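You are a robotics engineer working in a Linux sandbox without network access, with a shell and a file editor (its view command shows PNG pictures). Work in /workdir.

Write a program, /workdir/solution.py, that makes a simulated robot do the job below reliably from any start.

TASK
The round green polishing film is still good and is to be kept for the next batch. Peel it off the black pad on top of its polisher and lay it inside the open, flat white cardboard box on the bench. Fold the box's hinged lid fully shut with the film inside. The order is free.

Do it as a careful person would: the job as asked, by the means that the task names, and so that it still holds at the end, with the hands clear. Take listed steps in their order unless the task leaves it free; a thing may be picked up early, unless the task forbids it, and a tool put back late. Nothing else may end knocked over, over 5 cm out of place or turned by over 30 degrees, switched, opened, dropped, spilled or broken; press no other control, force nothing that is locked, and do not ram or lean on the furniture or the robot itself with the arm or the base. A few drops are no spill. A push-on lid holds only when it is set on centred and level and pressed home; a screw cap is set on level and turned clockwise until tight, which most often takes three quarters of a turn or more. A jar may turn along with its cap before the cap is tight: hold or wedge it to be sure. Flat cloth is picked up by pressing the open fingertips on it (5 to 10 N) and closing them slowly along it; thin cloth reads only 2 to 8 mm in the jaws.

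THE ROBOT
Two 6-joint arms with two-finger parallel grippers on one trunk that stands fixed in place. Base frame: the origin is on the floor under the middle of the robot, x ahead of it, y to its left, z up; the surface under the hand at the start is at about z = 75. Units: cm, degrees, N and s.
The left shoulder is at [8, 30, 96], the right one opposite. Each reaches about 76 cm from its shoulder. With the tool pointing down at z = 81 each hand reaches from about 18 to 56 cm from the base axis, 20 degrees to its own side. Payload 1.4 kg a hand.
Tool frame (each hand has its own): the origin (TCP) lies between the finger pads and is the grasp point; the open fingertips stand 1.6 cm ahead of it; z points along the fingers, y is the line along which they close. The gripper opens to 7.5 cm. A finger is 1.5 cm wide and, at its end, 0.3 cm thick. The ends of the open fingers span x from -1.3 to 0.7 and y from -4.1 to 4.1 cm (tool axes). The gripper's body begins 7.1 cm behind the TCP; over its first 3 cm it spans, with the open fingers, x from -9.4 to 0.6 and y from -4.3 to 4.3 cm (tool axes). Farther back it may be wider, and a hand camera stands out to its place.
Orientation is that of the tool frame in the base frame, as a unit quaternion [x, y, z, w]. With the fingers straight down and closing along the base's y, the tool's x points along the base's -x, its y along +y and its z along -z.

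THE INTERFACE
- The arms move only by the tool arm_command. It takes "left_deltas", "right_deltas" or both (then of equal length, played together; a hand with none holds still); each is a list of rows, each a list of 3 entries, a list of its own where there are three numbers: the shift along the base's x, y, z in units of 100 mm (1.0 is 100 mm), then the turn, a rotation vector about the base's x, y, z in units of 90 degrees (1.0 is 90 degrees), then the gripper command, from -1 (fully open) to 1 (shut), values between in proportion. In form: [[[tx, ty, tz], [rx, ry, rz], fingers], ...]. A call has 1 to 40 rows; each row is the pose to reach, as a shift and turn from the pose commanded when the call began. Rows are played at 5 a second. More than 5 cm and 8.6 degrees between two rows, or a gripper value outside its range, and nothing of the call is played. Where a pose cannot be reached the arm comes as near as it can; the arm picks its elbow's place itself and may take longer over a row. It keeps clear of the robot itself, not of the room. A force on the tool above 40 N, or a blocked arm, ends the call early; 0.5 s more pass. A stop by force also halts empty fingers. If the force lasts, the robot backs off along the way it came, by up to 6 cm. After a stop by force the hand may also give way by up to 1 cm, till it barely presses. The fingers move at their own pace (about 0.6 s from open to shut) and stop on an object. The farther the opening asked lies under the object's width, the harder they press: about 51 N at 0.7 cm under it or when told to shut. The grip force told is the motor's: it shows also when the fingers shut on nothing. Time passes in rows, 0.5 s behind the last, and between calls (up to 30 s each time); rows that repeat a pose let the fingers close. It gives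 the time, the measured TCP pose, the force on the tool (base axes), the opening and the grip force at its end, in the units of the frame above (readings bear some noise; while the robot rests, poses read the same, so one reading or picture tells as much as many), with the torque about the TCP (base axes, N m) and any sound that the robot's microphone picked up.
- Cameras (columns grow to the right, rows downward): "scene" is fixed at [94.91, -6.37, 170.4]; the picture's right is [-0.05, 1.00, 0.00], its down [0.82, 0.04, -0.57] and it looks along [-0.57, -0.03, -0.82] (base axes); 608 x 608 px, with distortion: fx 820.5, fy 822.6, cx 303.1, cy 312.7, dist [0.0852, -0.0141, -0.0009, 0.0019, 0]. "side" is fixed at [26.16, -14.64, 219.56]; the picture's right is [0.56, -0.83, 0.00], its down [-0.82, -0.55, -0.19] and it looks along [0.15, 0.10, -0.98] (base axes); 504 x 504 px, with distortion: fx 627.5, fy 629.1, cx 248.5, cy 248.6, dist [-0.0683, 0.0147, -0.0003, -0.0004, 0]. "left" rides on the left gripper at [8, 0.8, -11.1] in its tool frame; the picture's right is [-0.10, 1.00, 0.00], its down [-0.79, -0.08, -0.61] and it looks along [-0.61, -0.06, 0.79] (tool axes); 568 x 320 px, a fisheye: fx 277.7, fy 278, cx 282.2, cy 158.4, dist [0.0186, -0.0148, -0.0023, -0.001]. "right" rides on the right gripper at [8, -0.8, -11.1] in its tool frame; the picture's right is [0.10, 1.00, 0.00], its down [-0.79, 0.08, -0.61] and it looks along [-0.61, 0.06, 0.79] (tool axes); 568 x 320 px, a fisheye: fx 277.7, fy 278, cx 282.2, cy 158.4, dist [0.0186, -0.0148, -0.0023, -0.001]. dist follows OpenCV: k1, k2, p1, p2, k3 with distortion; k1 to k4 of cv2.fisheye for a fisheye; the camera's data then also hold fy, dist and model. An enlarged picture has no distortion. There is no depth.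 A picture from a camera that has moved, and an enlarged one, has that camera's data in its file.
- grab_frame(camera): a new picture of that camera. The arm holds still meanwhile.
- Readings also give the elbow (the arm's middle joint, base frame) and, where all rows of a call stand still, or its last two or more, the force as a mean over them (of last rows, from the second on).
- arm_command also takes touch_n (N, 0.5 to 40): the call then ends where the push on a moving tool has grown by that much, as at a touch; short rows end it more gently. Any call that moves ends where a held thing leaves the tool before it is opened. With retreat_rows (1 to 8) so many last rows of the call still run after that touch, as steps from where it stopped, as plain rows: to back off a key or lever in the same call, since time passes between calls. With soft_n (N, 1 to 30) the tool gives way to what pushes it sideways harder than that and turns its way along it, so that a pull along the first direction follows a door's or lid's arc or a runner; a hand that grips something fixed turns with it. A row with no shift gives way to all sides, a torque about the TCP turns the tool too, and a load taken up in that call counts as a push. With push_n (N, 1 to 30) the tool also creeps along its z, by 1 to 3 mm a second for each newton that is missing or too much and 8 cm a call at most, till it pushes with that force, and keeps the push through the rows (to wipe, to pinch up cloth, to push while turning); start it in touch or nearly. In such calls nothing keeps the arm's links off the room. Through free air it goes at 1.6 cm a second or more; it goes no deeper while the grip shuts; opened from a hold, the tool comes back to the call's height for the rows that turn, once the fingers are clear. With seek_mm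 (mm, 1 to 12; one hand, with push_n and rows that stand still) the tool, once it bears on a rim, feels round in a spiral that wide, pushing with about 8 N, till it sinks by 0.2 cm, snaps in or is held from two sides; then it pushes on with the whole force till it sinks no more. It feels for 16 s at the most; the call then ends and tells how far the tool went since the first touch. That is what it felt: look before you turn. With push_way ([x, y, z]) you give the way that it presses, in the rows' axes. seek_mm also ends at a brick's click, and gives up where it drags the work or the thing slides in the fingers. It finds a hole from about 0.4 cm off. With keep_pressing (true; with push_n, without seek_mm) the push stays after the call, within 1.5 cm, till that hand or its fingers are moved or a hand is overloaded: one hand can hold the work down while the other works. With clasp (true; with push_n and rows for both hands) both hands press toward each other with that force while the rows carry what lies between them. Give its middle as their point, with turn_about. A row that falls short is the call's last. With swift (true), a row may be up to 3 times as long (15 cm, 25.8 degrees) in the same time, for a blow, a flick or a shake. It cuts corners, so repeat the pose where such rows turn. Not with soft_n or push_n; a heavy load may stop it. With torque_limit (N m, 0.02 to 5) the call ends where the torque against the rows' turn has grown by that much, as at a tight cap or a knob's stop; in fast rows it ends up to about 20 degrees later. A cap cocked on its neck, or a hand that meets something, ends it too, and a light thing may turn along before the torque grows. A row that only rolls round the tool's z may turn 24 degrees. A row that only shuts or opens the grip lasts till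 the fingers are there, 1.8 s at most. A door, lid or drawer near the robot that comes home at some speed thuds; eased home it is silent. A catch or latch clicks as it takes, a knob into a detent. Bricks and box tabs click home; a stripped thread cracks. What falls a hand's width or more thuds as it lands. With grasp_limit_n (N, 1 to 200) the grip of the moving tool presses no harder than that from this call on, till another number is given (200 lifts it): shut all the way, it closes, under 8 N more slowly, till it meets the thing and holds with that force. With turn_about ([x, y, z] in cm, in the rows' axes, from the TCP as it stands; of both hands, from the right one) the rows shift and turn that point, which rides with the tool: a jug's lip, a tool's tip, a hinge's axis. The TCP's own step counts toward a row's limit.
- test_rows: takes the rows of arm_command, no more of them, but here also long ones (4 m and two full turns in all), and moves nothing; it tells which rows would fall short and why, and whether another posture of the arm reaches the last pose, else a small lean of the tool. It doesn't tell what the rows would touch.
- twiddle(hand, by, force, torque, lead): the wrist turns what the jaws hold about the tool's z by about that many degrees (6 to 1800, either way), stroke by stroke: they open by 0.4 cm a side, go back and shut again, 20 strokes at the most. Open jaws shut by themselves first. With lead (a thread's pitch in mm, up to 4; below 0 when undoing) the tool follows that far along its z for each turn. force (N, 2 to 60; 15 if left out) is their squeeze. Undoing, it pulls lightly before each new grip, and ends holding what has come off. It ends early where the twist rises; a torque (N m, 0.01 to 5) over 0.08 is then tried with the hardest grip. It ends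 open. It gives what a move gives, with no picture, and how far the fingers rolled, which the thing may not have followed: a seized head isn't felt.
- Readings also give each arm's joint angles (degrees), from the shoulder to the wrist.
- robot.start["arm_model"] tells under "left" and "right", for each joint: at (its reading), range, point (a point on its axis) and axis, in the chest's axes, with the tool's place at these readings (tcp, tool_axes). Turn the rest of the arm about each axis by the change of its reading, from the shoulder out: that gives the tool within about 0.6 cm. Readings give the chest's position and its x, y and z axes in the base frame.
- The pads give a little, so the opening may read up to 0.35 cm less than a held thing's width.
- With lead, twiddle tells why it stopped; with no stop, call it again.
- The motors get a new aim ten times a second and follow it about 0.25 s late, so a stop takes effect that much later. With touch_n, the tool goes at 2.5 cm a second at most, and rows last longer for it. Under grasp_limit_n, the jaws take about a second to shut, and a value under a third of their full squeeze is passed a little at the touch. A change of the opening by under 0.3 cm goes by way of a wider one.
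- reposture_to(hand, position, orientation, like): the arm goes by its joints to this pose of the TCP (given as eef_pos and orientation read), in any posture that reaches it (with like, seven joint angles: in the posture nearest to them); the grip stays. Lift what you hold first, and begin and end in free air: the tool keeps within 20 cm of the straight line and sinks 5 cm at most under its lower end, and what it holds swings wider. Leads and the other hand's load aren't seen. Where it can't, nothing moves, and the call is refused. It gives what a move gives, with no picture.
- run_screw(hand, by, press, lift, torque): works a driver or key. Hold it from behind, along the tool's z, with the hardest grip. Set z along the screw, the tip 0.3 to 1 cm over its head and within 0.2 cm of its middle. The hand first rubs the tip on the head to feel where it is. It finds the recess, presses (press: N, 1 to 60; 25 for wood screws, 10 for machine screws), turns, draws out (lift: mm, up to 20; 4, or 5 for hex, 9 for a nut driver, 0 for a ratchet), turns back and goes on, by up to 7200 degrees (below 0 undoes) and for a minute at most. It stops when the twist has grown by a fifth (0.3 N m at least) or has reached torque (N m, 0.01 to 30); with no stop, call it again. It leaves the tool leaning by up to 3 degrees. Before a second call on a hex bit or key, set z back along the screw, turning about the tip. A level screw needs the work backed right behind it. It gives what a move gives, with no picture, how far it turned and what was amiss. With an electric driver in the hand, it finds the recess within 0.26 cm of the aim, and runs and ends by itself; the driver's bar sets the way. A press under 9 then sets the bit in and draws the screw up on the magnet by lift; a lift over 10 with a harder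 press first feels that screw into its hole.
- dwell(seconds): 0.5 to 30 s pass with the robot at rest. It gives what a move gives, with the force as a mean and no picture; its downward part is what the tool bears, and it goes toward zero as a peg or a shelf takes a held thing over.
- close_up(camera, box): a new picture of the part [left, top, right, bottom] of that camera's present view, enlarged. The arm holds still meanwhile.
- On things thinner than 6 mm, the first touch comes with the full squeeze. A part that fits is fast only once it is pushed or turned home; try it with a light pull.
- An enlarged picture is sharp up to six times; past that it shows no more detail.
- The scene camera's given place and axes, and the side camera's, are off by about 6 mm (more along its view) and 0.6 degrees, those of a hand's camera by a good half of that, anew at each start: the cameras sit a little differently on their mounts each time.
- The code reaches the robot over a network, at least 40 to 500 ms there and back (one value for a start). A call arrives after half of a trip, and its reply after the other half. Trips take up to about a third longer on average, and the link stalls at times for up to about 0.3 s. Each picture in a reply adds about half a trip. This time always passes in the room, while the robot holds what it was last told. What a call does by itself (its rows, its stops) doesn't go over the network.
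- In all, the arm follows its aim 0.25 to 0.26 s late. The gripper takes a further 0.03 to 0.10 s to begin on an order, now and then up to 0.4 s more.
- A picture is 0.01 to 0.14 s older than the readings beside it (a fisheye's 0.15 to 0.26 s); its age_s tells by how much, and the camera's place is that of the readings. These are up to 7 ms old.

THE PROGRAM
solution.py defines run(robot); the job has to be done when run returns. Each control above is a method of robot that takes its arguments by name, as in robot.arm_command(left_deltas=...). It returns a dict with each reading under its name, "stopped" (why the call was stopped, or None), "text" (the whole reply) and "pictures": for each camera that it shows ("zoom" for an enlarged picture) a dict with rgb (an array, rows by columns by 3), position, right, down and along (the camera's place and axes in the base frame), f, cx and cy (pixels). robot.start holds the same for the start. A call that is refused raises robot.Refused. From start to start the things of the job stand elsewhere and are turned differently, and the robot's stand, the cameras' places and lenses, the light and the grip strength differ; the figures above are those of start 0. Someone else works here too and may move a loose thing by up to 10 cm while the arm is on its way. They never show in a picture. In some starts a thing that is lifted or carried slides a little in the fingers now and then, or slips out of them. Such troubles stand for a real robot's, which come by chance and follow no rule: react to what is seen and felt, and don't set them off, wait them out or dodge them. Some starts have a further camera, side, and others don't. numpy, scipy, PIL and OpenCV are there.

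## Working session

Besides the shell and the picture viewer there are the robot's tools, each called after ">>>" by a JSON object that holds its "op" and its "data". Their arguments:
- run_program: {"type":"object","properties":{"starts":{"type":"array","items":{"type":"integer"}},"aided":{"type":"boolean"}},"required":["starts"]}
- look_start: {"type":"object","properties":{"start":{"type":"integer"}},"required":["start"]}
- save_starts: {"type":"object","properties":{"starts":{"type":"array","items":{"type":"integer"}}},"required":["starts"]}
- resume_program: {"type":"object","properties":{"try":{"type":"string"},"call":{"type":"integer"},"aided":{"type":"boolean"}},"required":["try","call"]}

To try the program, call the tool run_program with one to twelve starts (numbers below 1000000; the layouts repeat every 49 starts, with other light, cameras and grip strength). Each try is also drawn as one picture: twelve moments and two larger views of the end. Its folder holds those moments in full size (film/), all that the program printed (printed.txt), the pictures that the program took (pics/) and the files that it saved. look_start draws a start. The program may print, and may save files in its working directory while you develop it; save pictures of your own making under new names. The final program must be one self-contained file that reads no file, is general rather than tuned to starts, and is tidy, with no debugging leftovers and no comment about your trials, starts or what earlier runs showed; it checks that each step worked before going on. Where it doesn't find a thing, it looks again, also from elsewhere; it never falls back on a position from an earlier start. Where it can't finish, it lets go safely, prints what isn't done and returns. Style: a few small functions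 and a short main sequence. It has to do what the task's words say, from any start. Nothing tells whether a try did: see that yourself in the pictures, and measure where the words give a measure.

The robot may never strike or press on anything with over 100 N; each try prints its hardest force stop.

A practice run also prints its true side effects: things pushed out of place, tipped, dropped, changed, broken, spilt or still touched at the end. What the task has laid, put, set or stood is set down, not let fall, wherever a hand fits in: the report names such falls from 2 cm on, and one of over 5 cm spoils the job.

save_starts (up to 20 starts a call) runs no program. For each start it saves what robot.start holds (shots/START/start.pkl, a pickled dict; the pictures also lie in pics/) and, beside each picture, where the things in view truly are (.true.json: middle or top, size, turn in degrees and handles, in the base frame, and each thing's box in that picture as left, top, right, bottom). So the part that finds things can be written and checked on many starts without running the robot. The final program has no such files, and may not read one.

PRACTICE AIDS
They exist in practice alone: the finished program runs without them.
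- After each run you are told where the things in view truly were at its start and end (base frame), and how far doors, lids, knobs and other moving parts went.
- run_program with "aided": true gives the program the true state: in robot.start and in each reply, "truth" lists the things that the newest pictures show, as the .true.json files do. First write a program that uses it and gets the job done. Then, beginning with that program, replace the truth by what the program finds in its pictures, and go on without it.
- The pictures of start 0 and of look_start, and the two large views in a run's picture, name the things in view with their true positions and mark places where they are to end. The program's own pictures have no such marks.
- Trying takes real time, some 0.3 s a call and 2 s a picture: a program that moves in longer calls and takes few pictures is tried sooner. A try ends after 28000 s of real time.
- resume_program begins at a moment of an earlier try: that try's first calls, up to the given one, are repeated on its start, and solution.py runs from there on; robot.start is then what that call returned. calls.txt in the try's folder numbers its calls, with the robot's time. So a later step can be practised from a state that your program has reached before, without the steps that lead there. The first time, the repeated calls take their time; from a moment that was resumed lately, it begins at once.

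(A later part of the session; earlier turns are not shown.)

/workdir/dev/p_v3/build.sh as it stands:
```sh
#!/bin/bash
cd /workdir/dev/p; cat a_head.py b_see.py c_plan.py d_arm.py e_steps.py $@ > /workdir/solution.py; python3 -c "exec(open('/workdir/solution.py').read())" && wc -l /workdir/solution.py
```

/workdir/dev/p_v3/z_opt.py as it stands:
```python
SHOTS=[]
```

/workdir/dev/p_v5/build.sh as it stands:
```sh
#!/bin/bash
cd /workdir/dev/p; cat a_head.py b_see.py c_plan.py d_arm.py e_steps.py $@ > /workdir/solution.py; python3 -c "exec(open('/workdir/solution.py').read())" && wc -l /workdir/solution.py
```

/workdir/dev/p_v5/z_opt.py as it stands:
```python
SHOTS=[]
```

>>> {"op": "run_program", "data": {"starts": [2010,2025,2028], "aided": true}}

```text
start 2010: the program ran to its end; ended at 133 s after 62 calls; force stops 0; side effects: none; picture: runs/062_start2010/film.png
truly, at the start (base frame, cm): polishing film middle [66.8, 8.1, 101.9]; lapping film box middle [39.3, 0.6, 75.7], turned 174.0 degrees; film box lid middle [38.1, -10.4, 82.3], turned to 125.0 degrees (shut 0.0, open 125.0); bottle cap middle [51.3, 26.7, 90.2], turned -70.0 degrees; waste water tub middle [46.0, -23.5, 80.0], turned -90.0 degrees; water bottle middle [51.3, 26.7, 82.8], turned -70.0 degrees; mode key middle [51.1, 13.7, 87.0], slid to -0.0 (shut 0.0, open 0.1); masking tape roll middle [54.4, 37.3, 76.0], turned -60.0 degrees; up key middle [51.0, 11.5, 87.0], slid to -0.0 (shut 0.0, open 0.1); bottle cap middle [61.0, -35.5, 90.2], turned -70.0 degrees; mains switch middle [48.4, 48.4, 78.5], turned to 12.0 degrees (shut -12.0, open 12.0); water bottle middle [61.0, -35.5, 82.8], turned -70.0 degrees; down key middle [51.0, 9.2, 87.0], slid to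 -0.0 (shut 0.0, open 0.1); start key middle [50.4, 51.2, 87.0], slid to -0.0 (shut 0.0, open 0.1); jog key middle [51.0, 7.0, 87.0], slid to -0.0 (shut 0.0, open 0.1); front left clamp lever middle [56.4, 18.6, 104.3], turned to 0.0 degrees (shut 0.0, open 115.0)
truly, at the end (base frame, cm): polishing film middle [62.7, 8.7, 101.9]; lapping film box middle [39.3, 0.6, 75.7], turned 174.0 degrees; film box lid middle [38.1, -10.4, 82.3], turned to 125.0 degrees (shut 0.0, open 125.0); front left clamp lever middle [56.4, 18.6, 104.3], turned to 0.0 degrees (shut 0.0, open 115.0); front right clamp lever middle [56.9, -2.9, 104.3], turned to 0.0 degrees (shut 0.0, open 115.0); rubber polishing pad middle [66.8, 8.1, 101.6], turned -90.0 degrees; platen middle [66.8, 8.1, 100.8], turned to -0.0 degrees (shut 0.0, open 360.0); back left clamp lever middle [75.8, 18.4, 104.3], turned to 0.0 degrees (shut 0.0, open 115.0); back right clamp lever middle [75.1, -3.1, 104.3], turned to 0.0 degrees (shut 0.0, open 115.0); down key middle [51.0, 9.2, 87.0], slid to -0.0 (shut 0.0, open 0.1); up key middle [51.0, 11.5, 87.0], slid to -0.0 (shut 0.0, open 0.1); second fibre polisher middle [63.6, 7.8, 91.2], turned -91.0 degrees; jog key middle [51.0, 7.0, 87.0], slid to -0.0 (shut 0.0, open 0.1); mode key middle [51.1, 13.7, 87.0], slid to -0.0 (shut 0.0, open 0.1); clear key middle [50.9, 4.7, 87.0], slid to -0.0 (shut 0.0, open 0.1); start key middle [50.9, 2.5, 87.0], slid to -0.0 (shut 0.0, open 0.1)
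truly, parts that move: film box lid turns from 0 (shut) to 125 (open) degrees: 125 at the start, 125 to 125 on the way, 125 at the end; mode key slides from 0 (shut) to 1 (open) mm: -0 at the start, -0 to -0 on the way, -0 at the end; up key slides from 0 (shut) to 1 (open) mm: -0 at the start, -0 to -0 on the way, -0 at the end; mains switch turns from -12 (shut) to 12 (open) degrees: 12 at the start, 12 to 12 on the way, 12 at the end; down key slides from 0 (shut) to 1 (open) mm: -0 at the start, -0 to -0 on the way, -0 at the end; start key slides from 0 (shut) to 1 (open) mm: -0 at the start, -0 to -0 on the way, -0 at the end; jog key slides from 0 (shut) to 1 (open) mm: -0 at the start, -0 to -0 on the way, -0 at the end; front left clamp lever turns from 0 (shut) to 115 (open) degrees: 0 at the start, 0 to 0 on the way, 0 at the end
Not done: the film is not in the box and the lid is not shut (forced: box not found).

start 2025: the program ran to its end; ended at 213 s after 93 calls; force stops 0; side effects: none; picture: runs/062_start2025/film.png
truly, at the start (base frame, cm): polishing film middle [76.9, 24.6, 101.9]; lapping film box middle [54.0, 3.7, 75.7], turned 141.0 degrees; film box lid middle [47.0, -4.9, 82.3], turned to 125.0 degrees (shut 0.0, open 125.0); bottle cap middle [52.8, 26.9, 90.2], turned -25.0 degrees; start key middle [34.8, 43.5, 87.0], slid to -0.0 (shut 0.0, open 0.1); water bottle middle [52.8, 26.9, 82.8], turned -25.0 degrees; mains switch middle [35.4, 40.2, 78.5], turned to 12.0 degrees (shut -12.0, open 12.0); masking tape roll middle [47.4, 36.6, 76.0], turned -15.0 degrees; clear key middle [33.2, 45.1, 87.0], slid to -0.0 (shut 0.0, open 0.1); jog key middle [31.6, 46.7, 87.0], slid to -0.0 (shut 0.0, open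 0.1); front right clamp lever middle [40.5, 43.9, 104.3], turned to 112.0 degrees (shut 0.0, open 115.0); mode key middle [61.8, 17.5, 87.0], slid to -0.0 (shut 0.0, open 0.1); short-tailed cable coil middle [17.7, 35.1, 76.1], turned -45.0 degrees; rubber polishing pad middle [60.2, 45.6, 81.5], turned -48.0 degrees; rubber polishing pad middle [60.5, 45.2, 81.5], turned -48.0 degrees; rubber polishing pad middle [60.9, 44.8, 81.5], turned -48.0 degrees
truly, at the end (base frame, cm): polishing film middle [73.6, 28.0, 101.9]; lapping film box middle [54.0, 3.7, 75.7], turned 141.0 degrees; film box lid middle [47.0, -4.9, 82.3], turned to 125.0 degrees (shut 0.0, open 125.0); front left clamp lever middle [62.1, 24.8, 104.3], turned to -0.0 degrees (shut 0.0, open 115.0); back left clamp lever middle [76.0, 38.3, 104.3], turned to 0.0 degrees (shut 0.0, open 115.0); rubber polishing pad middle [76.9, 24.7, 101.6], turned -45.0 degrees; platen middle [76.9, 24.6, 100.8], turned to -0.0 degrees (shut 0.0, open 360.0); front right clamp lever middle [77.6, 9.9, 104.3], turned to 0.0 degrees (shut 0.0, open 115.0); back right clamp lever middle [90.7, 22.6, 104.3], turned to 0.0 degrees (shut 0.0, open 115.0); bottle cap middle [52.8, 26.9, 90.2], turned -25.0 degrees; front right clamp lever middle [40.5, 43.9, 104.3], turned to 112.0 degrees (shut 0.0, open 115.0); second fibre polisher middle [74.8, 22.2, 91.2], turned -46.0 degrees; back right clamp lever middle [55.6, 59.3, 104.3], turned to 115.0 degrees (shut 0.0, open 115.0); mode key middle [61.8, 17.5, 87.0], slid to -0.0 (shut 0.0, open 0.1); up key middle [63.3, 15.9, 87.0], slid to -0.0 (shut 0.0, open 0.1); down key middle [64.9, 14.3, 87.0], slid to -0.0 (shut 0.0, open 0.1)
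truly, parts that move: film box lid turns from 0 (shut) to 125 (open) degrees: 125 at the start, 125 to 125 on the way, 125 at the end; start key slides from 0 (shut) to 1 (open) mm: -0 at the start, -0 to -0 on the way, -0 at the end; mains switch turns from -12 (shut) to 12 (open) degrees: 12 at the start, 12 to 12 on the way, 12 at the end; clear key slides from 0 (shut) to 1 (open) mm: -0 at the start, -0 to -0 on the way, -0 at the end; jog key slides from 0 (shut) to 1 (open) mm: -0 at the start, -0 to -0 on the way, -0 at the end; front right clamp lever turns from 0 (shut) to 115 (open) degrees: 112 at the start, 0 to 112 on the way, 0 at the end; mode key slides from 0 (shut) to 1 (open) mm: -0 at the start, -0 to -0 on the way, -0 at the end; front left clamp lever turns from 0 (shut) to 115 (open) degrees: 0 at the start, 0 to 115 on the way, -0 at the end
Not done: the film is not in the box and the lid is not shut (forced: box not found).

start 2028: the program ran to its end; ended at 215 s after 88 calls; force stops 0; side effects: none; picture: runs/062_start2028/film.png
truly, at the start (base frame, cm): polishing film middle [74.1, -27.4, 101.9]; lapping film box middle [58.7, -1.4, 75.7], turned 33.0 degrees; film box lid middle [52.6, 7.8, 82.3], turned to 125.0 degrees (shut 0.0, open 125.0); waste water tub middle [37.1, -35.0, 80.0], turned -135.0 degrees; mains switch middle [55.6, -20.6, 78.5], turned to 12.0 degrees (shut -12.0, open 12.0); start key middle [59.0, -20.1, 87.0], slid to -0.0 (shut 0.0, open 0.1); clear key middle [60.6, -18.5, 87.0], slid to -0.0 (shut 0.0, open 0.1); bottle cap middle [39.2, -54.1, 90.2], turned -115.0 degrees; water bottle middle [39.2, -54.1, 82.8], turned -115.0 degrees; front right clamp lever middle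 [59.4, -28.1, 104.3], turned to 0.0 degrees (shut 0.0, open 115.0); jog key middle [62.2, -17.0, 87.0], slid to -0.0 (shut 0.0, open 0.1); lint-free wipe middle [53.8, -47.1, 75.1]; down key middle [63.8, -15.4, 87.0], slid to -0.0 (shut 0.0, open 0.1); up key middle [65.4, -13.8, 87.0], slid to -0.0 (shut 0.0, open 0.1); mode key middle [67.0, -12.3, 87.0], slid to -0.0 (shut 0.0, open 0.1); second fibre polisher middle [71.7, -25.3, 91.2], turned -136.0 degrees
truly, at the end (base frame, cm): polishing film middle [70.6, -30.6, 101.9]; lapping film box middle [58.7, -1.4, 75.7], turned 33.0 degrees; film box lid middle [52.6, 7.8, 82.3], turned to 125.0 degrees (shut 0.0, open 125.0); front right clamp lever middle [59.4, -28.1, 104.3], turned to 0.0 degrees (shut 0.0, open 115.0); back right clamp lever middle [72.1, -41.2, 104.3], turned to 0.0 degrees (shut 0.0, open 115.0); rubber polishing pad middle [74.1, -27.4, 101.6], turned -135.0 degrees; platen middle [74.1, -27.4, 100.8], turned to 0.1 degrees (shut 0.0, open 360.0); platen crank middle [73.4, -27.1, 100.0], turned to -0.1 degrees (shut 0.0, open 360.0); front left clamp lever middle [74.3, -12.6, 104.3], turned to 0.0 degrees (shut 0.0, open 115.0); back left clamp lever middle [87.8, -26.5, 104.3], turned to 0.0 degrees (shut 0.0, open 115.0); second fibre polisher middle [71.7, -25.3, 91.2], turned -136.0 degrees; start key middle [59.0, -20.1, 87.0], slid to -0.0 (shut 0.0, open 0.1); clear key middle [60.6, -18.5, 87.0], slid to -0.0 (shut 0.0, open 0.1); jog key middle [62.2, -17.0, 87.0], slid to -0.0 (shut 0.0, open 0.1); down key middle [63.8, -15.4, 87.0], slid to -0.0 (shut 0.0, open 0.1); up key middle [65.4, -13.8, 87.0], slid to -0.0 (shut 0.0, open 0.1)
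truly, parts that move: film box lid turns from 0 (shut) to 125 (open) degrees: 125 at the start, 125 to 125 on the way, 125 at the end; mains switch turns from -12 (shut) to 12 (open) degrees: 12 at the start, 12 to 12 on the way, 12 at the end; start key slides from 0 (shut) to 1 (open) mm: -0 at the start, -0 to -0 on the way, -0 at the end; clear key slides from 0 (shut) to 1 (open) mm: -0 at the start, -0 to -0 on the way, -0 at the end; front right clamp lever turns from 0 (shut) to 115 (open) degrees: 0 at the start, 0 to 0 on the way, 0 at the end; jog key slides from 0 (shut) to 1 (open) mm: -0 at the start, -0 to -0 on the way, -0 at the end; down key slides from 0 (shut) to 1 (open) mm: -0 at the start, -0 to -0 on the way, -0 at the end; up key slides from 0 (shut) to 1 (open) mm: -0 at the start, -0 to -0 on the way, -0 at the end
Not done: the film is not in the box and the lid is not shut (forced: box not found).
```

```bash
cd /workdir/runs; grep -h "cling score" 062_*/log.txt | tr '\n' ' '; echo; cd /workdir/dev/p; ./build.sh z_dbg.py z_opt.py
```

```text
   cling score 0.047    cling score 0.000    cling score 0.000    cling score 0.000    cling score 0.000 
1031 /workdir/solution.py
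```

>>> {"op": "run_program", "data": {"starts": [3000,3004,3008,3012,3016,3020,3024,3028,3032,3036,3040,3044]}}

```text
start 3000: the program ran to its end; ended at 227 s after 106 calls; force stops 0; side effects: none; picture: runs/063_start3000/film.png
truly, at the start (base frame, cm): polishing film middle [71.8, -6.9, 101.9]; lapping film box middle [41.2, -1.4, 75.7], turned -7.0 degrees; film box lid middle [42.5, 9.6, 82.3], turned to 125.0 degrees (shut 0.0, open 125.0); waste water tub middle [51.0, -38.5, 80.0], turned -90.0 degrees; mains switch middle [53.4, 33.4, 78.5], turned to 12.0 degrees (shut -12.0, open 12.0); short-tailed cable coil middle [37.4, 42.3, 76.1], turned -90.0 degrees; jog key middle [55.4, 40.6, 87.0], slid to -0.0 (shut 0.0, open 0.1); down key middle [55.4, 42.9, 87.0], slid to -0.0 (shut 0.0, open 0.1); up key middle [55.4, 45.1, 87.0], slid to -0.0 (shut 0.0, open 0.1); mains switch middle [53.9, -15.2, 78.5], turned to 12.0 degrees (shut -12.0, open 12.0); mode key middle [55.4, 47.4, 87.0], slid to -0.0 (shut 0.0, open 0.1); start key middle [55.9, -12.5, 87.0], slid to -0.0 (shut 0.0, open 0.1); masking tape roll middle [59.4, 22.3, 76.0], turned -60.0 degrees; bottle cap middle [56.3, 11.7, 90.2], turned -70.0 degrees; front right clamp lever middle [59.7, 32.4, 104.3], turned to 112.0 degrees (shut 0.0, open 115.0); water bottle middle [56.3, 11.7, 82.8], turned -70.0 degrees
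truly, at the end (base frame, cm): polishing film middle [41.5, -1.1, 75.4]; lapping film box middle [41.2, -1.4, 75.7], turned -7.0 degrees; film box lid middle [41.2, -1.5, 76.5], turned to -0.0 degrees (shut 0.0, open 125.0); front left clamp lever middle [61.4, 3.6, 104.3], turned to 0.0 degrees (shut 0.0, open 115.0); bottle cap middle [56.3, 11.7, 90.2], turned -70.0 degrees; mode key middle [56.1, -1.3, 87.0], slid to -0.0 (shut 0.0, open 0.1); up key middle [56.0, -3.5, 87.0], slid to -0.0 (shut 0.0, open 0.1); down key middle [56.0, -5.8, 87.0], slid to -0.0 (shut 0.0, open 0.1); jog key middle [56.0, -8.0, 87.0], slid to -0.0 (shut 0.0, open 0.1); water bottle middle [56.3, 11.7, 82.8], turned -70.0 degrees; clear key middle [55.9, -10.3, 87.0], slid to -0.0 (shut 0.0, open 0.1); start key middle [55.9, -12.5, 87.0], slid to -0.0 (shut 0.0, open 0.1); front right clamp lever middle [59.7, 32.4, 104.3], turned to 112.0 degrees (shut 0.0, open 115.0); front right clamp lever middle [61.9, -17.9, 104.3], turned to 0.0 degrees (shut 0.0, open 115.0); rubber polishing pad middle [71.8, -6.9, 101.6], turned -90.0 degrees; platen middle [71.8, -6.9, 100.8], turned to -0.0 degrees (shut 0.0, open 360.0)
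truly, parts that move: film box lid turns from 0 (shut) to 125 (open) degrees: 125 at the start, -0 to 125 on the way, -0 at the end; mains switch turns from -12 (shut) to 12 (open) degrees: 12 at the start, 12 to 12 on the way, 12 at the end; jog key slides from 0 (shut) to 1 (open) mm: -0 at the start, -0 to -0 on the way, -0 at the end; down key slides from 0 (shut) to 1 (open) mm: -0 at the start, -0 to -0 on the way, -0 at the end; up key slides from 0 (shut) to 1 (open) mm: -0 at the start, -0 to -0 on the way, -0 at the end; mains switch turns from -12 (shut) to 12 (open) degrees: 12 at the start, 12 to 12 on the way, 12 at the end; mode key slides from 0 (shut) to 1 (open) mm: -0 at the start, -0 to -0 on the way, -0 at the end; start key slides from 0 (shut) to 1 (open) mm: -0 at the start, -0 to -0 on the way, -0 at the end
Done: the film lies in the box and the lid is shut.

start 3004: the program ran to its end; ended at 260 s after 120 calls; force stops 0; side effects: none; picture: runs/063_start3004/film.png
truly, at the start (base frame, cm): polishing film middle [71.8, -1.9, 101.9]; lapping film box middle [42.8, -10.0, 75.7], turned -27.0 degrees; film box lid middle [47.9, -0.2, 82.3], turned to 124.8 degrees (shut 0.0, open 125.0); waste water tub middle [51.0, -33.5, 80.0], turned -90.0 degrees; mains switch middle [53.4, 38.4, 78.5], turned to 12.0 degrees (shut -12.0, open 12.0); start key middle [55.4, 41.2, 87.0], slid to -0.0 (shut 0.0, open 0.1); clear key middle [55.4, 43.4, 87.0], slid to -0.0 (shut 0.0, open 0.1); bottle cap middle [56.3, 16.7, 90.2], turned -70.0 degrees; short-tailed cable coil middle [37.4, 47.3, 76.1], turned -90.0 degrees; jog key middle [55.4, 45.6, 87.0], slid to -0.0 (shut 0.0, open 0.1); water bottle middle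 [56.3, 16.7, 82.8], turned -70.0 degrees; masking tape roll middle [59.4, 27.3, 76.0], turned -60.0 degrees; down key middle [55.4, 47.9, 87.0], slid to -0.0 (shut 0.0, open 0.1); up key middle [55.4, 50.1, 87.0], slid to -0.0 (shut 0.0, open 0.1); mains switch middle [53.9, -10.2, 78.5], turned to 12.0 degrees (shut -12.0, open 12.0); front right clamp lever middle [59.7, 37.4, 104.3], turned to 112.0 degrees (shut 0.0, open 115.0)
truly, at the end (base frame, cm): polishing film middle [43.3, -10.2, 75.4]; lapping film box middle [42.9, -10.3, 75.7], turned -28.0 degrees; film box lid middle [42.8, -10.4, 76.5], turned to -0.0 degrees (shut 0.0, open 125.0); front left clamp lever middle [61.4, 8.6, 104.3], turned to 0.0 degrees (shut 0.0, open 115.0); mode key middle [56.1, 3.7, 87.0], slid to -0.0 (shut 0.0, open 0.1); up key middle [56.0, 1.5, 87.0], slid to -0.0 (shut 0.0, open 0.1); down key middle [56.0, -0.8, 87.0], slid to -0.0 (shut 0.0, open 0.1); jog key middle [56.0, -3.0, 87.0], slid to -0.0 (shut 0.0, open 0.1); clear key middle [55.9, -5.3, 87.0], slid to -0.0 (shut 0.0, open 0.1); bottle cap middle [56.3, 16.7, 90.2], turned -70.0 degrees; start key middle [55.9, -7.5, 87.0], slid to -0.0 (shut 0.0, open 0.1); front right clamp lever middle [61.9, -12.9, 104.3], turned to 0.0 degrees (shut 0.0, open 115.0); water bottle middle [56.3, 16.7, 82.8], turned -70.0 degrees; rubber polishing pad middle [71.8, -1.9, 101.6], turned -90.0 degrees; platen middle [71.8, -1.9, 100.8], turned to -0.0 degrees (shut 0.0, open 360.0); mains switch middle [53.9, -10.2, 78.5], turned to 12.0 degrees (shut -12.0, open 12.0)
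truly, parts that move: film box lid turns from 0 (shut) to 125 (open) degrees: 124.8 at the start, -0 to 124.9 on the way, -0 at the end; mains switch turns from -12 (shut) to 12 (open) degrees: 12 at the start, 12 to 12 on the way, 12 at the end; start key slides from 0 (shut) to 1 (open) mm: -0 at the start, -0 to -0 on the way, -0 at the end; clear key slides from 0 (shut) to 1 (open) mm: -0 at the start, -0 to -0 on the way, -0 at the end; jog key slides from 0 (shut) to 1 (open) mm: -0 at the start, -0 to -0 on the way, -0 at the end; down key slides from 0 (shut) to 1 (open) mm: -0 at the start, -0 to -0 on the way, -0 at the end; up key slides from 0 (shut) to 1 (open) mm: -0 at the start, -0 to -0 on the way, -0 at the end; mains switch turns from -12 (shut) to 12 (open) degrees: 12 at the start, 12 to 12 on the way, 12 at the end
Done: the film lies in the box and the lid is shut.

start 3008: the program ran to its end; ended at 288 s after 136 calls; force stops 0; side effects: none; picture: runs/063_start3008/film.png
truly, at the start (base frame, cm): polishing film middle [74.1, -27.4, 101.9]; lapping film box middle [58.7, -1.4, 75.7], turned 33.0 degrees; film box lid middle [52.6, 7.8, 82.3], turned to 125.0 degrees (shut 0.0, open 125.0); waste water tub middle [37.1, -35.0, 80.0], turned -135.0 degrees; mains switch middle [55.6, -20.6, 78.5], turned to 12.0 degrees (shut -12.0, open 12.0); start key middle [59.0, -20.1, 87.0], slid to -0.0 (shut 0.0, open 0.1); clear key middle [60.6, -18.5, 87.0], slid to -0.0 (shut 0.0, open 0.1); bottle cap middle [39.2, -54.1, 90.2], turned -115.0 degrees; front right clamp lever middle [59.4, -28.1, 104.3], turned to 0.0 degrees (shut 0.0, open 115.0); water bottle middle [39.2, -54.1, 82.8], turned -115.0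 degrees; jog key middle [62.2, -17.0, 87.0], slid to -0.0 (shut 0.0, open 0.1); lint-free wipe middle [53.8, -47.1, 75.1]; down key middle [63.8, -15.4, 87.0], slid to -0.0 (shut 0.0, open 0.1); up key middle [65.4, -13.8, 87.0], slid to -0.0 (shut 0.0, open 0.1); mode key middle [67.0, -12.3, 87.0], slid to -0.0 (shut 0.0, open 0.1); second fibre polisher middle [71.7, -25.3, 91.2], turned -136.0 degrees
truly, at the end (base frame, cm): polishing film middle [59.0, -1.1, 75.5]; lapping film box middle [58.7, -1.4, 75.7], turned 34.0 degrees; film box lid middle [58.8, -1.5, 76.5], turned to -0.0 degrees (shut 0.0, open 125.0); waste water tub middle [37.1, -35.0, 80.0], turned -135.0 degrees; bottle cap middle [39.2, -54.1, 90.2], turned -115.0 degrees; front right clamp lever middle [59.4, -28.1, 104.3], turned to 0.0 degrees (shut 0.0, open 115.0); bottle cap middle [76.4, -3.3, 90.2], turned -115.0 degrees; water bottle middle [39.2, -54.1, 82.8], turned -115.0 degrees; mode key middle [67.0, -12.3, 87.0], slid to -0.0 (shut 0.0, open 0.1); up key middle [65.4, -13.8, 87.0], slid to -0.0 (shut 0.0, open 0.1); front left clamp lever middle [74.3, -12.6, 104.3], turned to 0.0 degrees (shut 0.0, open 115.0); down key middle [63.8, -15.4, 87.0], slid to -0.0 (shut 0.0, open 0.1); jog key middle [62.2, -17.0, 87.0], slid to -0.0 (shut 0.0, open 0.1); clear key middle [60.6, -18.5, 87.0], slid to -0.0 (shut 0.0, open 0.1); start key middle [59.0, -20.1, 87.0], slid to -0.0 (shut 0.0, open 0.1); water bottle middle [76.4, -3.3, 82.8], turned -115.0 degrees
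truly, parts that move: film box lid turns from 0 (shut) to 125 (open) degrees: 125 at the start, -0 to 125 on the way, -0 at the end; mains switch turns from -12 (shut) to 12 (open) degrees: 12 at the start, 12 to 12 on the way, 12 at the end; start key slides from 0 (shut) to 1 (open) mm: -0 at the start, -0 to -0 on the way, -0 at the end; clear key slides from 0 (shut) to 1 (open) mm: -0 at the start, -0 to -0 on the way, -0 at the end; front right clamp lever turns from 0 (shut) to 115 (open) degrees: 0 at the start, 0 to 0 on the way, 0 at the end; jog key slides from 0 (shut) to 1 (open) mm: -0 at the start, -0 to -0 on the way, -0 at the end; down key slides from 0 (shut) to 1 (open) mm: -0 at the start, -0 to -0 on the way, -0 at the end; up key slides from 0 (shut) to 1 (open) mm: -0 at the start, -0 to -0 on the way, -0 at the end
Done: the film lies in the box and the lid is shut.

start 3012: the program ran to its end; ended at 216 s after 107 calls; force stops 0; side effects: none; picture: runs/063_start3012/film.png
truly, at the start (base frame, cm): polishing film middle [66.8, 3.1, 101.9]; lapping film box middle [38.9, -3.7, 75.7], turned -165.0 degrees; film box lid middle [41.8, -14.4, 82.3], turned to 125.0 degrees (shut 0.0, open 125.0); waste water tub middle [46.0, -28.5, 80.0], turned -90.0 degrees; bottle cap middle [51.3, 21.7, 90.2], turned -70.0 degrees; water bottle middle [51.3, 21.7, 82.8], turned -70.0 degrees; mains switch middle [48.4, 43.4, 78.5], turned to 12.0 degrees (shut -12.0, open 12.0); masking tape roll middle [54.4, 32.3, 76.0], turned -60.0 degrees; start key middle [50.4, 46.2, 87.0], slid to -0.0 (shut 0.0, open 0.1); clear key middle [50.4, 48.4, 87.0], slid to -0.0 (shut 0.0, open 0.1); jog key middle [50.4, 50.6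, 87.0], slid to -0.0 (shut 0.0, open 0.1); bottle cap middle [61.0, -40.5, 90.2], turned -70.0 degrees; mode key middle [51.1, 8.7, 87.0], slid to -0.0 (shut 0.0, open 0.1); water bottle middle [61.0, -40.5, 82.8], turned -70.0 degrees; front right clamp lever middle [54.7, 42.4, 104.3], turned to 112.0 degrees (shut 0.0, open 115.0); down key middle [50.4, 52.9, 87.0], slid to -0.0 (shut 0.0, open 0.1)
truly, at the end (base frame, cm): polishing film middle [39.3, -3.3, 75.4]; lapping film box middle [39.1, -3.0, 75.7], turned -166.0 degrees; film box lid middle [39.1, -2.9, 76.5], turned to -0.0 degrees (shut 0.0, open 125.0); front right clamp lever middle [56.9, -7.9, 104.3], turned to 0.0 degrees (shut 0.0, open 115.0); start key middle [50.9, -2.5, 87.0], slid to -0.0 (shut 0.0, open 0.1); clear key middle [50.9, -0.3, 87.0], slid to -0.0 (shut 0.0, open 0.1); jog key middle [51.0, 2.0, 87.0], slid to -0.0 (shut 0.0, open 0.1); down key middle [51.0, 4.2, 87.0], slid to -0.0 (shut 0.0, open 0.1); up key middle [51.0, 6.5, 87.0], slid to -0.0 (shut 0.0, open 0.1); mode key middle [51.1, 8.7, 87.0], slid to -0.0 (shut 0.0, open 0.1); mains switch middle [48.9, -5.2, 78.5], turned to 12.0 degrees (shut -12.0, open 12.0); rubber polishing pad middle [66.8, 3.1, 101.6], turned -90.0 degrees; platen middle [66.8, 3.1, 100.8], turned to -0.0 degrees (shut 0.0, open 360.0); front left clamp lever middle [56.4, 13.6, 104.3], turned to 0.0 degrees (shut 0.0, open 115.0); second fibre polisher middle [63.6, 2.8, 91.2], turned -91.0 degrees; back right clamp lever middle [75.1, -8.1, 104.3], turned to 0.0 degrees (shut 0.0, open 115.0)
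truly, parts that move: film box lid turns from 0 (shut) to 125 (open) degrees: 125 at the start, -0 to 125 on the way, -0 at the end; mains switch turns from -12 (shut) to 12 (open) degrees: 12 at the start, 12 to 12 on the way, 12 at the end; start key slides from 0 (shut) to 1 (open) mm: -0 at the start, -0 to -0 on the way, -0 at the end; clear key slides from 0 (shut) to 1 (open) mm: -0 at the start, -0 to -0 on the way, -0 at the end; jog key slides from 0 (shut) to 1 (open) mm: -0 at the start, -0 to -0 on the way, -0 at the end; mode key slides from 0 (shut) to 1 (open) mm: -0 at the start, -0 to -0 on the way, -0 at the end; front right clamp lever turns from 0 (shut) to 115 (open) degrees: 112 at the start, 0 to 112 on the way, 0 at the end; down key slides from 0 (shut) to 1 (open) mm: -0 at the start, -0 to -0 on the way, -0 at the end
Done: the film lies in the box and the lid is shut.

start 3016: the program ran to its end; ended at 200 s after 96 calls; force stops 0; side effects: none; picture: runs/063_start3016/film.png
truly, at the start (base frame, cm): polishing film middle [66.8, 3.1, 101.9]; lapping film box middle [37.7, 6.3, 75.7], turned 157.0 degrees; film box lid middle [33.4, -3.9, 82.3], turned to 125.0 degrees (shut 0.0, open 125.0); waste water tub middle [46.0, -28.5, 80.0], turned -90.0 degrees; bottle cap middle [51.3, 21.7, 90.2], turned -70.0 degrees; water bottle middle [51.3, 21.7, 82.8], turned -70.0 degrees; mains switch middle [48.4, 43.4, 78.5], turned to 12.0 degrees (shut -12.0, open 12.0); masking tape roll middle [54.4, 32.3, 76.0], turned -60.0 degrees; start key middle [50.4, 46.2, 87.0], slid to -0.0 (shut 0.0, open 0.1); clear key middle [50.4, 48.4, 87.0], slid to -0.0 (shut 0.0, open 0.1); jog key middle [50.4, 50.6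, 87.0], slid to -0.0 (shut 0.0, open 0.1); bottle cap middle [61.0, -40.5, 90.2], turned -70.0 degrees; mode key middle [51.1, 8.7, 87.0], slid to -0.0 (shut 0.0, open 0.1); water bottle middle [61.0, -40.5, 82.8], turned -70.0 degrees; front right clamp lever middle [54.7, 42.4, 104.3], turned to 112.0 degrees (shut 0.0, open 115.0); down key middle [50.4, 52.9, 87.0], slid to -0.0 (shut 0.0, open 0.1)
truly, at the end (base frame, cm): polishing film middle [38.4, 5.9, 75.4]; lapping film box middle [38.3, 6.2, 75.7], turned 157.0 degrees; film box lid middle [38.3, 6.3, 76.5], turned to -0.0 degrees (shut 0.0, open 125.0); front left clamp lever middle [56.4, 13.6, 104.3], turned to 0.0 degrees (shut 0.0, open 115.0); bottle cap middle [51.3, 21.7, 90.2], turned -70.0 degrees; mode key middle [51.1, 8.7, 87.0], slid to -0.0 (shut 0.0, open 0.1); up key middle [51.0, 6.5, 87.0], slid to -0.0 (shut 0.0, open 0.1); down key middle [51.0, 4.2, 87.0], slid to -0.0 (shut 0.0, open 0.1); jog key middle [51.0, 2.0, 87.0], slid to -0.0 (shut 0.0, open 0.1); clear key middle [50.9, -0.3, 87.0], slid to -0.0 (shut 0.0, open 0.1); start key middle [50.9, -2.5, 87.0], slid to -0.0 (shut 0.0, open 0.1); front right clamp lever middle [56.9, -7.9, 104.3], turned to 0.0 degrees (shut 0.0, open 115.0); water bottle middle [51.3, 21.7, 82.8], turned -70.0 degrees; rubber polishing pad middle [66.8, 3.1, 101.6], turned -90.0 degrees; platen middle [66.8, 3.1, 100.8], turned to -0.0 degrees (shut 0.0, open 360.0); second fibre polisher middle [63.6, 2.8, 91.2], turned -91.0 degrees
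truly, parts that move: film box lid turns from 0 (shut) to 125 (open) degrees: 125 at the start, -0 to 125 on the way, -0 at the end; mains switch turns from -12 (shut) to 12 (open) degrees: 12 at the start, 12 to 12 on the way, 12 at the end; start key slides from 0 (shut) to 1 (open) mm: -0 at the start, -0 to -0 on the way, -0 at the end; clear key slides from 0 (shut) to 1 (open) mm: -0 at the start, -0 to -0 on the way, -0 at the end; jog key slides from 0 (shut) to 1 (open) mm: -0 at the start, -0 to -0 on the way, -0 at the end; mode key slides from 0 (shut) to 1 (open) mm: -0 at the start, -0 to -0 on the way, -0 at the end; front right clamp lever turns from 0 (shut) to 115 (open) degrees: 112 at the start, 0 to 112 on the way, 0 at the end; down key slides from 0 (shut) to 1 (open) mm: -0 at the start, -0 to -0 on the way, -0 at the end
Done: the film lies in the box and the lid is shut.

start 3020: the program ran to its end; ended at 237 s after 106 calls; force stops 0; side effects: none; picture: runs/063_start3020/film.png
truly, at the start (base frame, cm): polishing film middle [71.8, -6.9, 101.9]; lapping film box middle [45.1, -3.5, 75.7], turned 4.0 degrees; film box lid middle [44.3, 7.5, 82.3], turned to 125.0 degrees (shut 0.0, open 125.0); start key middle [55.4, 36.2, 87.0], slid to -0.0 (shut 0.0, open 0.1); waste water tub middle [51.0, -38.5, 80.0], turned -90.0 degrees; mains switch middle [53.4, 33.4, 78.5], turned to 12.0 degrees (shut -12.0, open 12.0); short-tailed cable coil middle [37.4, 42.3, 76.1], turned -90.0 degrees; clear key middle [55.4, 38.4, 87.0], slid to -0.0 (shut 0.0, open 0.1); jog key middle [55.4, 40.6, 87.0], slid to -0.0 (shut 0.0, open 0.1); mains switch middle [53.9, -15.2, 78.5], turned to 12.0 degrees (shut -12.0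, open 12.0); mode key middle [55.4, 47.4, 87.0], slid to -0.0 (shut 0.0, open 0.1); start key middle [55.9, -12.5, 87.0], slid to -0.0 (shut 0.0, open 0.1); masking tape roll middle [59.4, 22.3, 76.0], turned -60.0 degrees; bottle cap middle [56.3, 11.7, 90.2], turned -70.0 degrees; front right clamp lever middle [59.7, 32.4, 104.3], turned to 112.0 degrees (shut 0.0, open 115.0); clear key middle [55.9, -10.3, 87.0], slid to -0.0 (shut 0.0, open 0.1)
truly, at the end (base frame, cm): polishing film middle [45.5, -3.3, 75.4]; lapping film box middle [45.2, -3.6, 75.7], turned 4.0 degrees; film box lid middle [45.2, -3.7, 76.5], turned to -0.0 degrees (shut 0.0, open 125.0); front left clamp lever middle [61.4, 3.6, 104.3], turned to 0.0 degrees (shut 0.0, open 115.0); bottle cap middle [56.3, 11.7, 90.2], turned -70.0 degrees; mode key middle [56.1, -1.3, 87.0], slid to -0.0 (shut 0.0, open 0.1); up key middle [56.0, -3.5, 87.0], slid to -0.0 (shut 0.0, open 0.1); down key middle [56.0, -5.8, 87.0], slid to -0.0 (shut 0.0, open 0.1); water bottle middle [56.3, 11.7, 82.8], turned -70.0 degrees; jog key middle [56.0, -8.0, 87.0], slid to -0.0 (shut 0.0, open 0.1); clear key middle [55.9, -10.3, 87.0], slid to -0.0 (shut 0.0, open 0.1); start key middle [55.9, -12.5, 87.0], slid to -0.0 (shut 0.0, open 0.1); front right clamp lever middle [59.7, 32.4, 104.3], turned to 112.0 degrees (shut 0.0, open 115.0); rubber polishing pad middle [71.8, -6.9, 101.6], turned -90.0 degrees; platen middle [71.8, -6.9, 100.8], turned to -0.0 degrees (shut 0.0, open 360.0); front right clamp lever middle [61.9, -17.9, 104.3], turned to 0.0 degrees (shut 0.0, open 115.0)
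truly, parts that move: film box lid turns from 0 (shut) to 125 (open) degrees: 125 at the start, -0 to 125 on the way, -0 at the end; start key slides from 0 (shut) to 1 (open) mm: -0 at the start, -0 to -0 on the way, -0 at the end; mains switch turns from -12 (shut) to 12 (open) degrees: 12 at the start, 12 to 12 on the way, 12 at the end; clear key slides from 0 (shut) to 1 (open) mm: -0 at the start, -0 to -0 on the way, -0 at the end; jog key slides from 0 (shut) to 1 (open) mm: -0 at the start, -0 to -0 on the way, -0 at the end; mains switch turns from -12 (shut) to 12 (open) degrees: 12 at the start, 12 to 12 on the way, 12 at the end; mode key slides from 0 (shut) to 1 (open) mm: -0 at the start, -0 to -0 on the way, -0 at the end; front right clamp lever turns from 0 (shut) to 115 (open) degrees: 112 at the start, 0 to 112 on the way, 0 at the end
Done: the film lies in the box and the lid is shut.

start 3024: the program ran to its end; ended at 222 s after 100 calls; force stops 0; side effects: none; picture: runs/063_start3024/film.png
truly, at the start (base frame, cm): polishing film middle [66.8, -11.9, 101.9]; lapping film box middle [37.6, -2.9, 75.7], turned -12.0 degrees; film box lid middle [39.9, 7.9, 82.3], turned to 125.0 degrees (shut 0.0, open 125.0); short-tailed cable coil middle [32.4, 37.3, 76.1], turned -90.0 degrees; mains switch middle [48.9, -20.2, 78.5], turned to 12.0 degrees (shut -12.0, open 12.0); start key middle [50.9, -17.5, 87.0], slid to -0.0 (shut 0.0, open 0.1); waste water tub middle [46.0, -43.5, 80.0], turned -90.0 degrees; clear key middle [50.9, -15.3, 87.0], slid to -0.0 (shut 0.0, open 0.1); start key middle [50.4, 31.2, 87.0], slid to -0.0 (shut 0.0, open 0.1); clear key middle [50.4, 33.4, 87.0], slid to -0.0 (shut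 0.0, open 0.1); jog key middle [51.0, -13.0, 87.0], slid to -0.0 (shut 0.0, open 0.1); mains switch middle [48.4, 28.4, 78.5], turned to 12.0 degrees (shut -12.0, open 12.0); jog key middle [50.4, 35.6, 87.0], slid to -0.0 (shut 0.0, open 0.1); down key middle [50.4, 37.9, 87.0], slid to -0.0 (shut 0.0, open 0.1); down key middle [51.0, -10.8, 87.0], slid to -0.0 (shut 0.0, open 0.1); up key middle [50.4, 40.1, 87.0], slid to -0.0 (shut 0.0, open 0.1)
truly, at the end (base frame, cm): polishing film middle [37.9, -2.9, 75.4]; lapping film box middle [37.5, -3.1, 75.7], turned -11.0 degrees; film box lid middle [37.5, -3.2, 76.5], turned to -0.0 degrees (shut 0.0, open 125.0); front left clamp lever middle [56.4, -1.4, 104.3], turned to 0.0 degrees (shut 0.0, open 115.0); bottle cap middle [51.3, 6.7, 90.2], turned -70.0 degrees; mode key middle [51.1, -6.3, 87.0], slid to -0.0 (shut 0.0, open 0.1); up key middle [51.0, -8.5, 87.0], slid to -0.0 (shut 0.0, open 0.1); down key middle [51.0, -10.8, 87.0], slid to -0.0 (shut 0.0, open 0.1); water bottle middle [51.3, 6.7, 82.8], turned -70.0 degrees; jog key middle [51.0, -13.0, 87.0], slid to -0.0 (shut 0.0, open 0.1); front right clamp lever middle [54.7, 27.4, 104.3], turned to 112.0 degrees (shut 0.0, open 115.0); clear key middle [50.9, -15.3, 87.0], slid to -0.0 (shut 0.0, open 0.1); start key middle [50.9, -17.5, 87.0], slid to -0.0 (shut 0.0, open 0.1); rubber polishing pad middle [66.8, -11.9, 101.6], turned -90.0 degrees; platen middle [66.8, -11.9, 100.8], turned to -0.0 degrees (shut 0.0, open 360.0); front right clamp lever middle [56.9, -22.9, 104.3], turned to 0.0 degrees (shut 0.0, open 115.0)
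truly, parts that move: film box lid turns from 0 (shut) to 125 (open) degrees: 125 at the start, -0 to 125 on the way, -0 at the end; mains switch turns from -12 (shut) to 12 (open) degrees: 12 at the start, 12 to 12 on the way, 12 at the end; start key slides from 0 (shut) to 1 (open) mm: -0 at the start, -0 to -0 on the way, -0 at the end; clear key slides from 0 (shut) to 1 (open) mm: -0 at the start, -0 to -0 on the way, -0 at the end; jog key slides from 0 (shut) to 1 (open) mm: -0 at the start, -0 to -0 on the way, -0 at the end; mains switch turns from -12 (shut) to 12 (open) degrees: 12 at the start, 12 to 12 on the way, 12 at the end; down key slides from 0 (shut) to 1 (open) mm: -0 at the start, -0 to -0 on the way, -0 at the end; up key slides from 0 (shut) to 1 (open) mm: -0 at the start, -0 to -0 on the way, -0 at the end
Done: the film lies in the box and the lid is shut.

start 3028: the program ran to its end; ended at 218 s after 100 calls; force stops 0; side effects: none; picture: runs/063_start3028/film.png
truly, at the start (base frame, cm): polishing film middle [71.8, -6.9, 101.9]; lapping film box middle [42.5, -7.3, 75.7], turned 168.0 degrees; film box lid middle [40.2, -18.1, 82.3], turned to 125.0 degrees (shut 0.0, open 125.0); mains switch middle [53.4, 33.4, 78.5], turned to 12.0 degrees (shut -12.0, open 12.0); waste water tub middle [51.0, -38.5, 80.0], turned -90.0 degrees; short-tailed cable coil middle [37.4, 42.3, 76.1], turned -90.0 degrees; mains switch middle [53.9, -15.2, 78.5], turned to 12.0 degrees (shut -12.0, open 12.0); mode key middle [55.4, 47.4, 87.0], slid to -0.0 (shut 0.0, open 0.1); start key middle [55.9, -12.5, 87.0], slid to -0.0 (shut 0.0, open 0.1); masking tape roll middle [59.4, 22.3, 76.0], turned -60.0 degrees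; bottle cap middle [56.3, 11.7, 90.2], turned -70.0 degrees; clear key middle [55.9, -10.3, 87.0], slid to -0.0 (shut 0.0, open 0.1); front right clamp lever middle [59.7, 32.4, 104.3], turned to 112.0 degrees (shut 0.0, open 115.0); water bottle middle [56.3, 11.7, 82.8], turned -70.0 degrees; cable tail middle [52.1, 50.4, 77.2]; jog key middle [56.0, -8.0, 87.0], slid to -0.0 (shut 0.0, open 0.1)
truly, at the end (base frame, cm): polishing film middle [42.8, -7.5, 75.6]; lapping film box middle [42.6, -7.2, 75.7], turned 168.0 degrees; film box lid middle [42.6, -7.1, 76.5], turned to -0.0 degrees (shut 0.0, open 125.0); front right clamp lever middle [61.9, -17.9, 104.3], turned to 0.0 degrees (shut 0.0, open 115.0); start key middle [55.9, -12.5, 87.0], slid to -0.0 (shut 0.0, open 0.1); clear key middle [55.9, -10.3, 87.0], slid to -0.0 (shut 0.0, open 0.1); jog key middle [56.0, -8.0, 87.0], slid to -0.0 (shut 0.0, open 0.1); down key middle [56.0, -5.8, 87.0], slid to -0.0 (shut 0.0, open 0.1); up key middle [56.0, -3.5, 87.0], slid to -0.0 (shut 0.0, open 0.1); mode key middle [56.1, -1.3, 87.0], slid to -0.0 (shut 0.0, open 0.1); front left clamp lever middle [61.4, 3.6, 104.3], turned to 0.0 degrees (shut 0.0, open 115.0); platen crank middle [71.1, -7.2, 100.0], turned to 0.0 degrees (shut 0.0, open 360.0); rubber polishing pad middle [71.8, -6.9, 101.6], turned -90.0 degrees; platen middle [71.8, -6.9, 100.8], turned to -0.0 degrees (shut 0.0, open 360.0); mains switch middle [53.9, -15.2, 78.5], turned to 12.0 degrees (shut -12.0, open 12.0); second fibre polisher middle [68.6, -7.2, 91.2], turned -91.0 degrees
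truly, parts that move: film box lid turns from 0 (shut) to 125 (open) degrees: 125 at the start, -0 to 125 on the way, -0 at the end; mains switch turns from -12 (shut) to 12 (open) degrees: 12 at the start, 12 to 12 on the way, 12 at the end; mains switch turns from -12 (shut) to 12 (open) degrees: 12 at the start, 12 to 12 on the way, 12 at the end; mode key slides from 0 (shut) to 1 (open) mm: -0 at the start, -0 to -0 on the way, -0 at the end; start key slides from 0 (shut) to 1 (open) mm: -0 at the start, -0 to -0 on the way, -0 at the end; clear key slides from 0 (shut) to 1 (open) mm: -0 at the start, -0 to -0 on the way, -0 at the end; front right clamp lever turns from 0 (shut) to 115 (open) degrees: 112 at the start, 0 to 112 on the way, 0 at the end; jog key slides from 0 (shut) to 1 (open) mm: -0 at the start, -0 to -0 on the way, -0 at the end
Done: the film lies in the box and the lid is shut.

start 3032: the program ran to its end; ended at 286 s after 132 calls; force stops 0; side effects: none; picture: runs/063_start3032/film.png
truly, at the start (base frame, cm): polishing film middle [71.8, 3.1, 101.9]; lapping film box middle [42.2, -4.1, 75.7], turned 173.0 degrees; film box lid middle [40.8, -15.1, 82.3], turned to 125.0 degrees (shut 0.0, open 125.0); waste water tub middle [51.0, -28.5, 80.0], turned -90.0 degrees; bottle cap middle [56.3, 21.7, 90.2], turned -70.0 degrees; water bottle middle [56.3, 21.7, 82.8], turned -70.0 degrees; mains switch middle [53.4, 43.4, 78.5], turned to 12.0 degrees (shut -12.0, open 12.0); start key middle [55.4, 46.2, 87.0], slid to -0.0 (shut 0.0, open 0.1); masking tape roll middle [59.4, 32.3, 76.0], turned -60.0 degrees; clear key middle [55.4, 48.4, 87.0], slid to -0.0 (shut 0.0, open 0.1); short-tailed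 cable coil middle [37.4, 52.3, 76.1], turned -90.0 degrees; jog key middle [55.4, 50.6, 87.0], slid to -0.0 (shut 0.0, open 0.1); mode key middle [56.1, 8.7, 87.0], slid to -0.0 (shut 0.0, open 0.1); down key middle [55.4, 52.9, 87.0], slid to -0.0 (shut 0.0, open 0.1); front right clamp lever middle [59.7, 42.4, 104.3], turned to 112.0 degrees (shut 0.0, open 115.0); bottle cap middle [66.0, -40.5, 90.2], turned -70.0 degrees
truly, at the end (base frame, cm): polishing film middle [42.8, -3.8, 75.4]; lapping film box middle [42.5, -3.8, 75.7], turned 172.0 degrees; film box lid middle [42.5, -3.7, 76.5], turned to -0.0 degrees (shut 0.0, open 125.0); front right clamp lever middle [61.9, -7.9, 104.3], turned to 0.0 degrees (shut 0.0, open 115.0); start key middle [55.9, -2.5, 87.0], slid to -0.0 (shut 0.0, open 0.1); clear key middle [55.9, -0.3, 87.0], slid to -0.0 (shut 0.0, open 0.1); jog key middle [56.0, 2.0, 87.0], slid to -0.0 (shut 0.0, open 0.1); down key middle [56.0, 4.2, 87.0], slid to -0.0 (shut 0.0, open 0.1); up key middle [56.0, 6.5, 87.0], slid to -0.0 (shut 0.0, open 0.1); mains switch middle [53.9, -5.2, 78.5], turned to 12.0 degrees (shut -12.0, open 12.0); mode key middle [56.1, 8.7, 87.0], slid to -0.0 (shut 0.0, open 0.1); rubber polishing pad middle [71.7, 3.1, 101.6], turned -90.0 degrees; front left clamp lever middle [61.4, 13.6, 104.3], turned to 0.0 degrees (shut 0.0, open 115.0); platen middle [71.8, 3.1, 100.8], turned to -0.0 degrees (shut 0.0, open 360.0); waste water tub middle [51.0, -28.5, 80.0], turned -90.0 degrees; second fibre polisher middle [68.6, 2.8, 91.2], turned -91.0 degrees
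truly, parts that move: film box lid turns from 0 (shut) to 125 (open) degrees: 125 at the start, -0 to 125 on the way, -0 at the end; mains switch turns from -12 (shut) to 12 (open) degrees: 12 at the start, 12 to 12 on the way, 12 at the end; start key slides from 0 (shut) to 1 (open) mm: -0 at the start, -0 to -0 on the way, -0 at the end; clear key slides from 0 (shut) to 1 (open) mm: -0 at the start, -0 to -0 on the way, -0 at the end; jog key slides from 0 (shut) to 1 (open) mm: -0 at the start, -0 to -0 on the way, -0 at the end; mode key slides from 0 (shut) to 1 (open) mm: -0 at the start, -0 to -0 on the way, -0 at the end; down key slides from 0 (shut) to 1 (open) mm: -0 at the start, -0 to -0 on the way, -0 at the end; front right clamp lever turns from 0 (shut) to 115 (open) degrees: 112 at the start, 0 to 112 on the way, 0 at the end
Done: the film lies in the box and the lid is shut.

start 3036: the program ran to its end; ended at 216 s after 105 calls; force stops 0; side effects: none; picture: runs/063_start3036/film.png
truly, at the start (base frame, cm): polishing film middle [61.8, 3.1, 101.9]; lapping film box middle [31.9, -3.3, 75.7], turned -157.0 degrees; film box lid middle [36.2, -13.5, 82.3], turned to 125.0 degrees (shut 0.0, open 125.0); waste water tub middle [41.0, -28.5, 80.0], turned -90.0 degrees; bottle cap middle [46.3, 21.7, 90.2], turned -70.0 degrees; water bottle middle [46.3, 21.7, 82.8], turned -70.0 degrees; masking tape roll middle [49.4, 32.3, 76.0], turned -60.0 degrees; start key middle [45.4, 46.2, 87.0], slid to -0.0 (shut 0.0, open 0.1); mains switch middle [43.4, 43.4, 78.5], turned to 12.0 degrees (shut -12.0, open 12.0); clear key middle [45.4, 48.4, 87.0], slid to -0.0 (shut 0.0, open 0.1); bottle cap middle [56.0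, -40.5, 90.2], turned -70.0 degrees; water bottle middle [56.0, -40.5, 82.8], turned -70.0 degrees; jog key middle [45.4, 50.6, 87.0], slid to -0.0 (shut 0.0, open 0.1); front right clamp lever middle [49.7, 42.4, 104.3], turned to 112.0 degrees (shut 0.0, open 115.0); mode key middle [46.1, 8.7, 87.0], slid to -0.0 (shut 0.0, open 0.1); down key middle [45.4, 52.9, 87.0], slid to -0.0 (shut 0.0, open 0.1)
truly, at the end (base frame, cm): polishing film middle [32.5, -2.6, 75.4]; lapping film box middle [32.2, -2.4, 75.7], turned -159.0 degrees; film box lid middle [32.1, -2.3, 76.5], turned to -0.0 degrees (shut 0.0, open 125.0); front right clamp lever middle [51.9, -7.9, 104.3], turned to 0.0 degrees (shut 0.0, open 115.0); start key middle [45.9, -2.5, 87.0], slid to -0.0 (shut 0.0, open 0.1); clear key middle [45.9, -0.3, 87.0], slid to -0.0 (shut 0.0, open 0.1); jog key middle [46.0, 2.0, 87.0], slid to -0.0 (shut 0.0, open 0.1); down key middle [46.0, 4.2, 87.0], slid to -0.0 (shut 0.0, open 0.1); up key middle [46.0, 6.5, 87.0], slid to -0.0 (shut 0.0, open 0.1); mode key middle [46.1, 8.7, 87.0], slid to -0.0 (shut 0.0, open 0.1); mains switch middle [43.9, -5.2, 78.5], turned to 12.0 degrees (shut -12.0, open 12.0); front left clamp lever middle [51.4, 13.6, 104.3], turned to 0.0 degrees (shut 0.0, open 115.0); rubber polishing pad middle [61.8, 3.1, 101.6], turned -90.0 degrees; platen middle [61.8, 3.1, 100.8], turned to -0.0 degrees (shut 0.0, open 360.0); front right clamp lever middle [49.7, 42.4, 104.3], turned to 112.0 degrees (shut 0.0, open 115.0); bottle cap middle [46.3, 21.7, 90.2], turned -70.0 degrees
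truly, parts that move: film box lid turns from 0 (shut) to 125 (open) degrees: 125 at the start, -0 to 125 on the way, -0 at the end; start key slides from 0 (shut) to 1 (open) mm: -0 at the start, -0 to -0 on the way, -0 at the end; mains switch turns from -12 (shut) to 12 (open) degrees: 12 at the start, 12 to 12 on the way, 12 at the end; clear key slides from 0 (shut) to 1 (open) mm: -0 at the start, -0 to -0 on the way, -0 at the end; jog key slides from 0 (shut) to 1 (open) mm: -0 at the start, -0 to -0 on the way, -0 at the end; front right clamp lever turns from 0 (shut) to 115 (open) degrees: 112 at the start, 0 to 112 on the way, 112 at the end; mode key slides from 0 (shut) to 1 (open) mm: -0 at the start, -0 to -0 on the way, -0 at the end; down key slides from 0 (shut) to 1 (open) mm: -0 at the start, -0 to -0 on the way, -0 at the end
Done: the film lies in the box and the lid is shut.

start 3040: the program ran to its end; ended at 227 s after 98 calls; force stops 0; side effects: none; picture: runs/063_start3040/film.png
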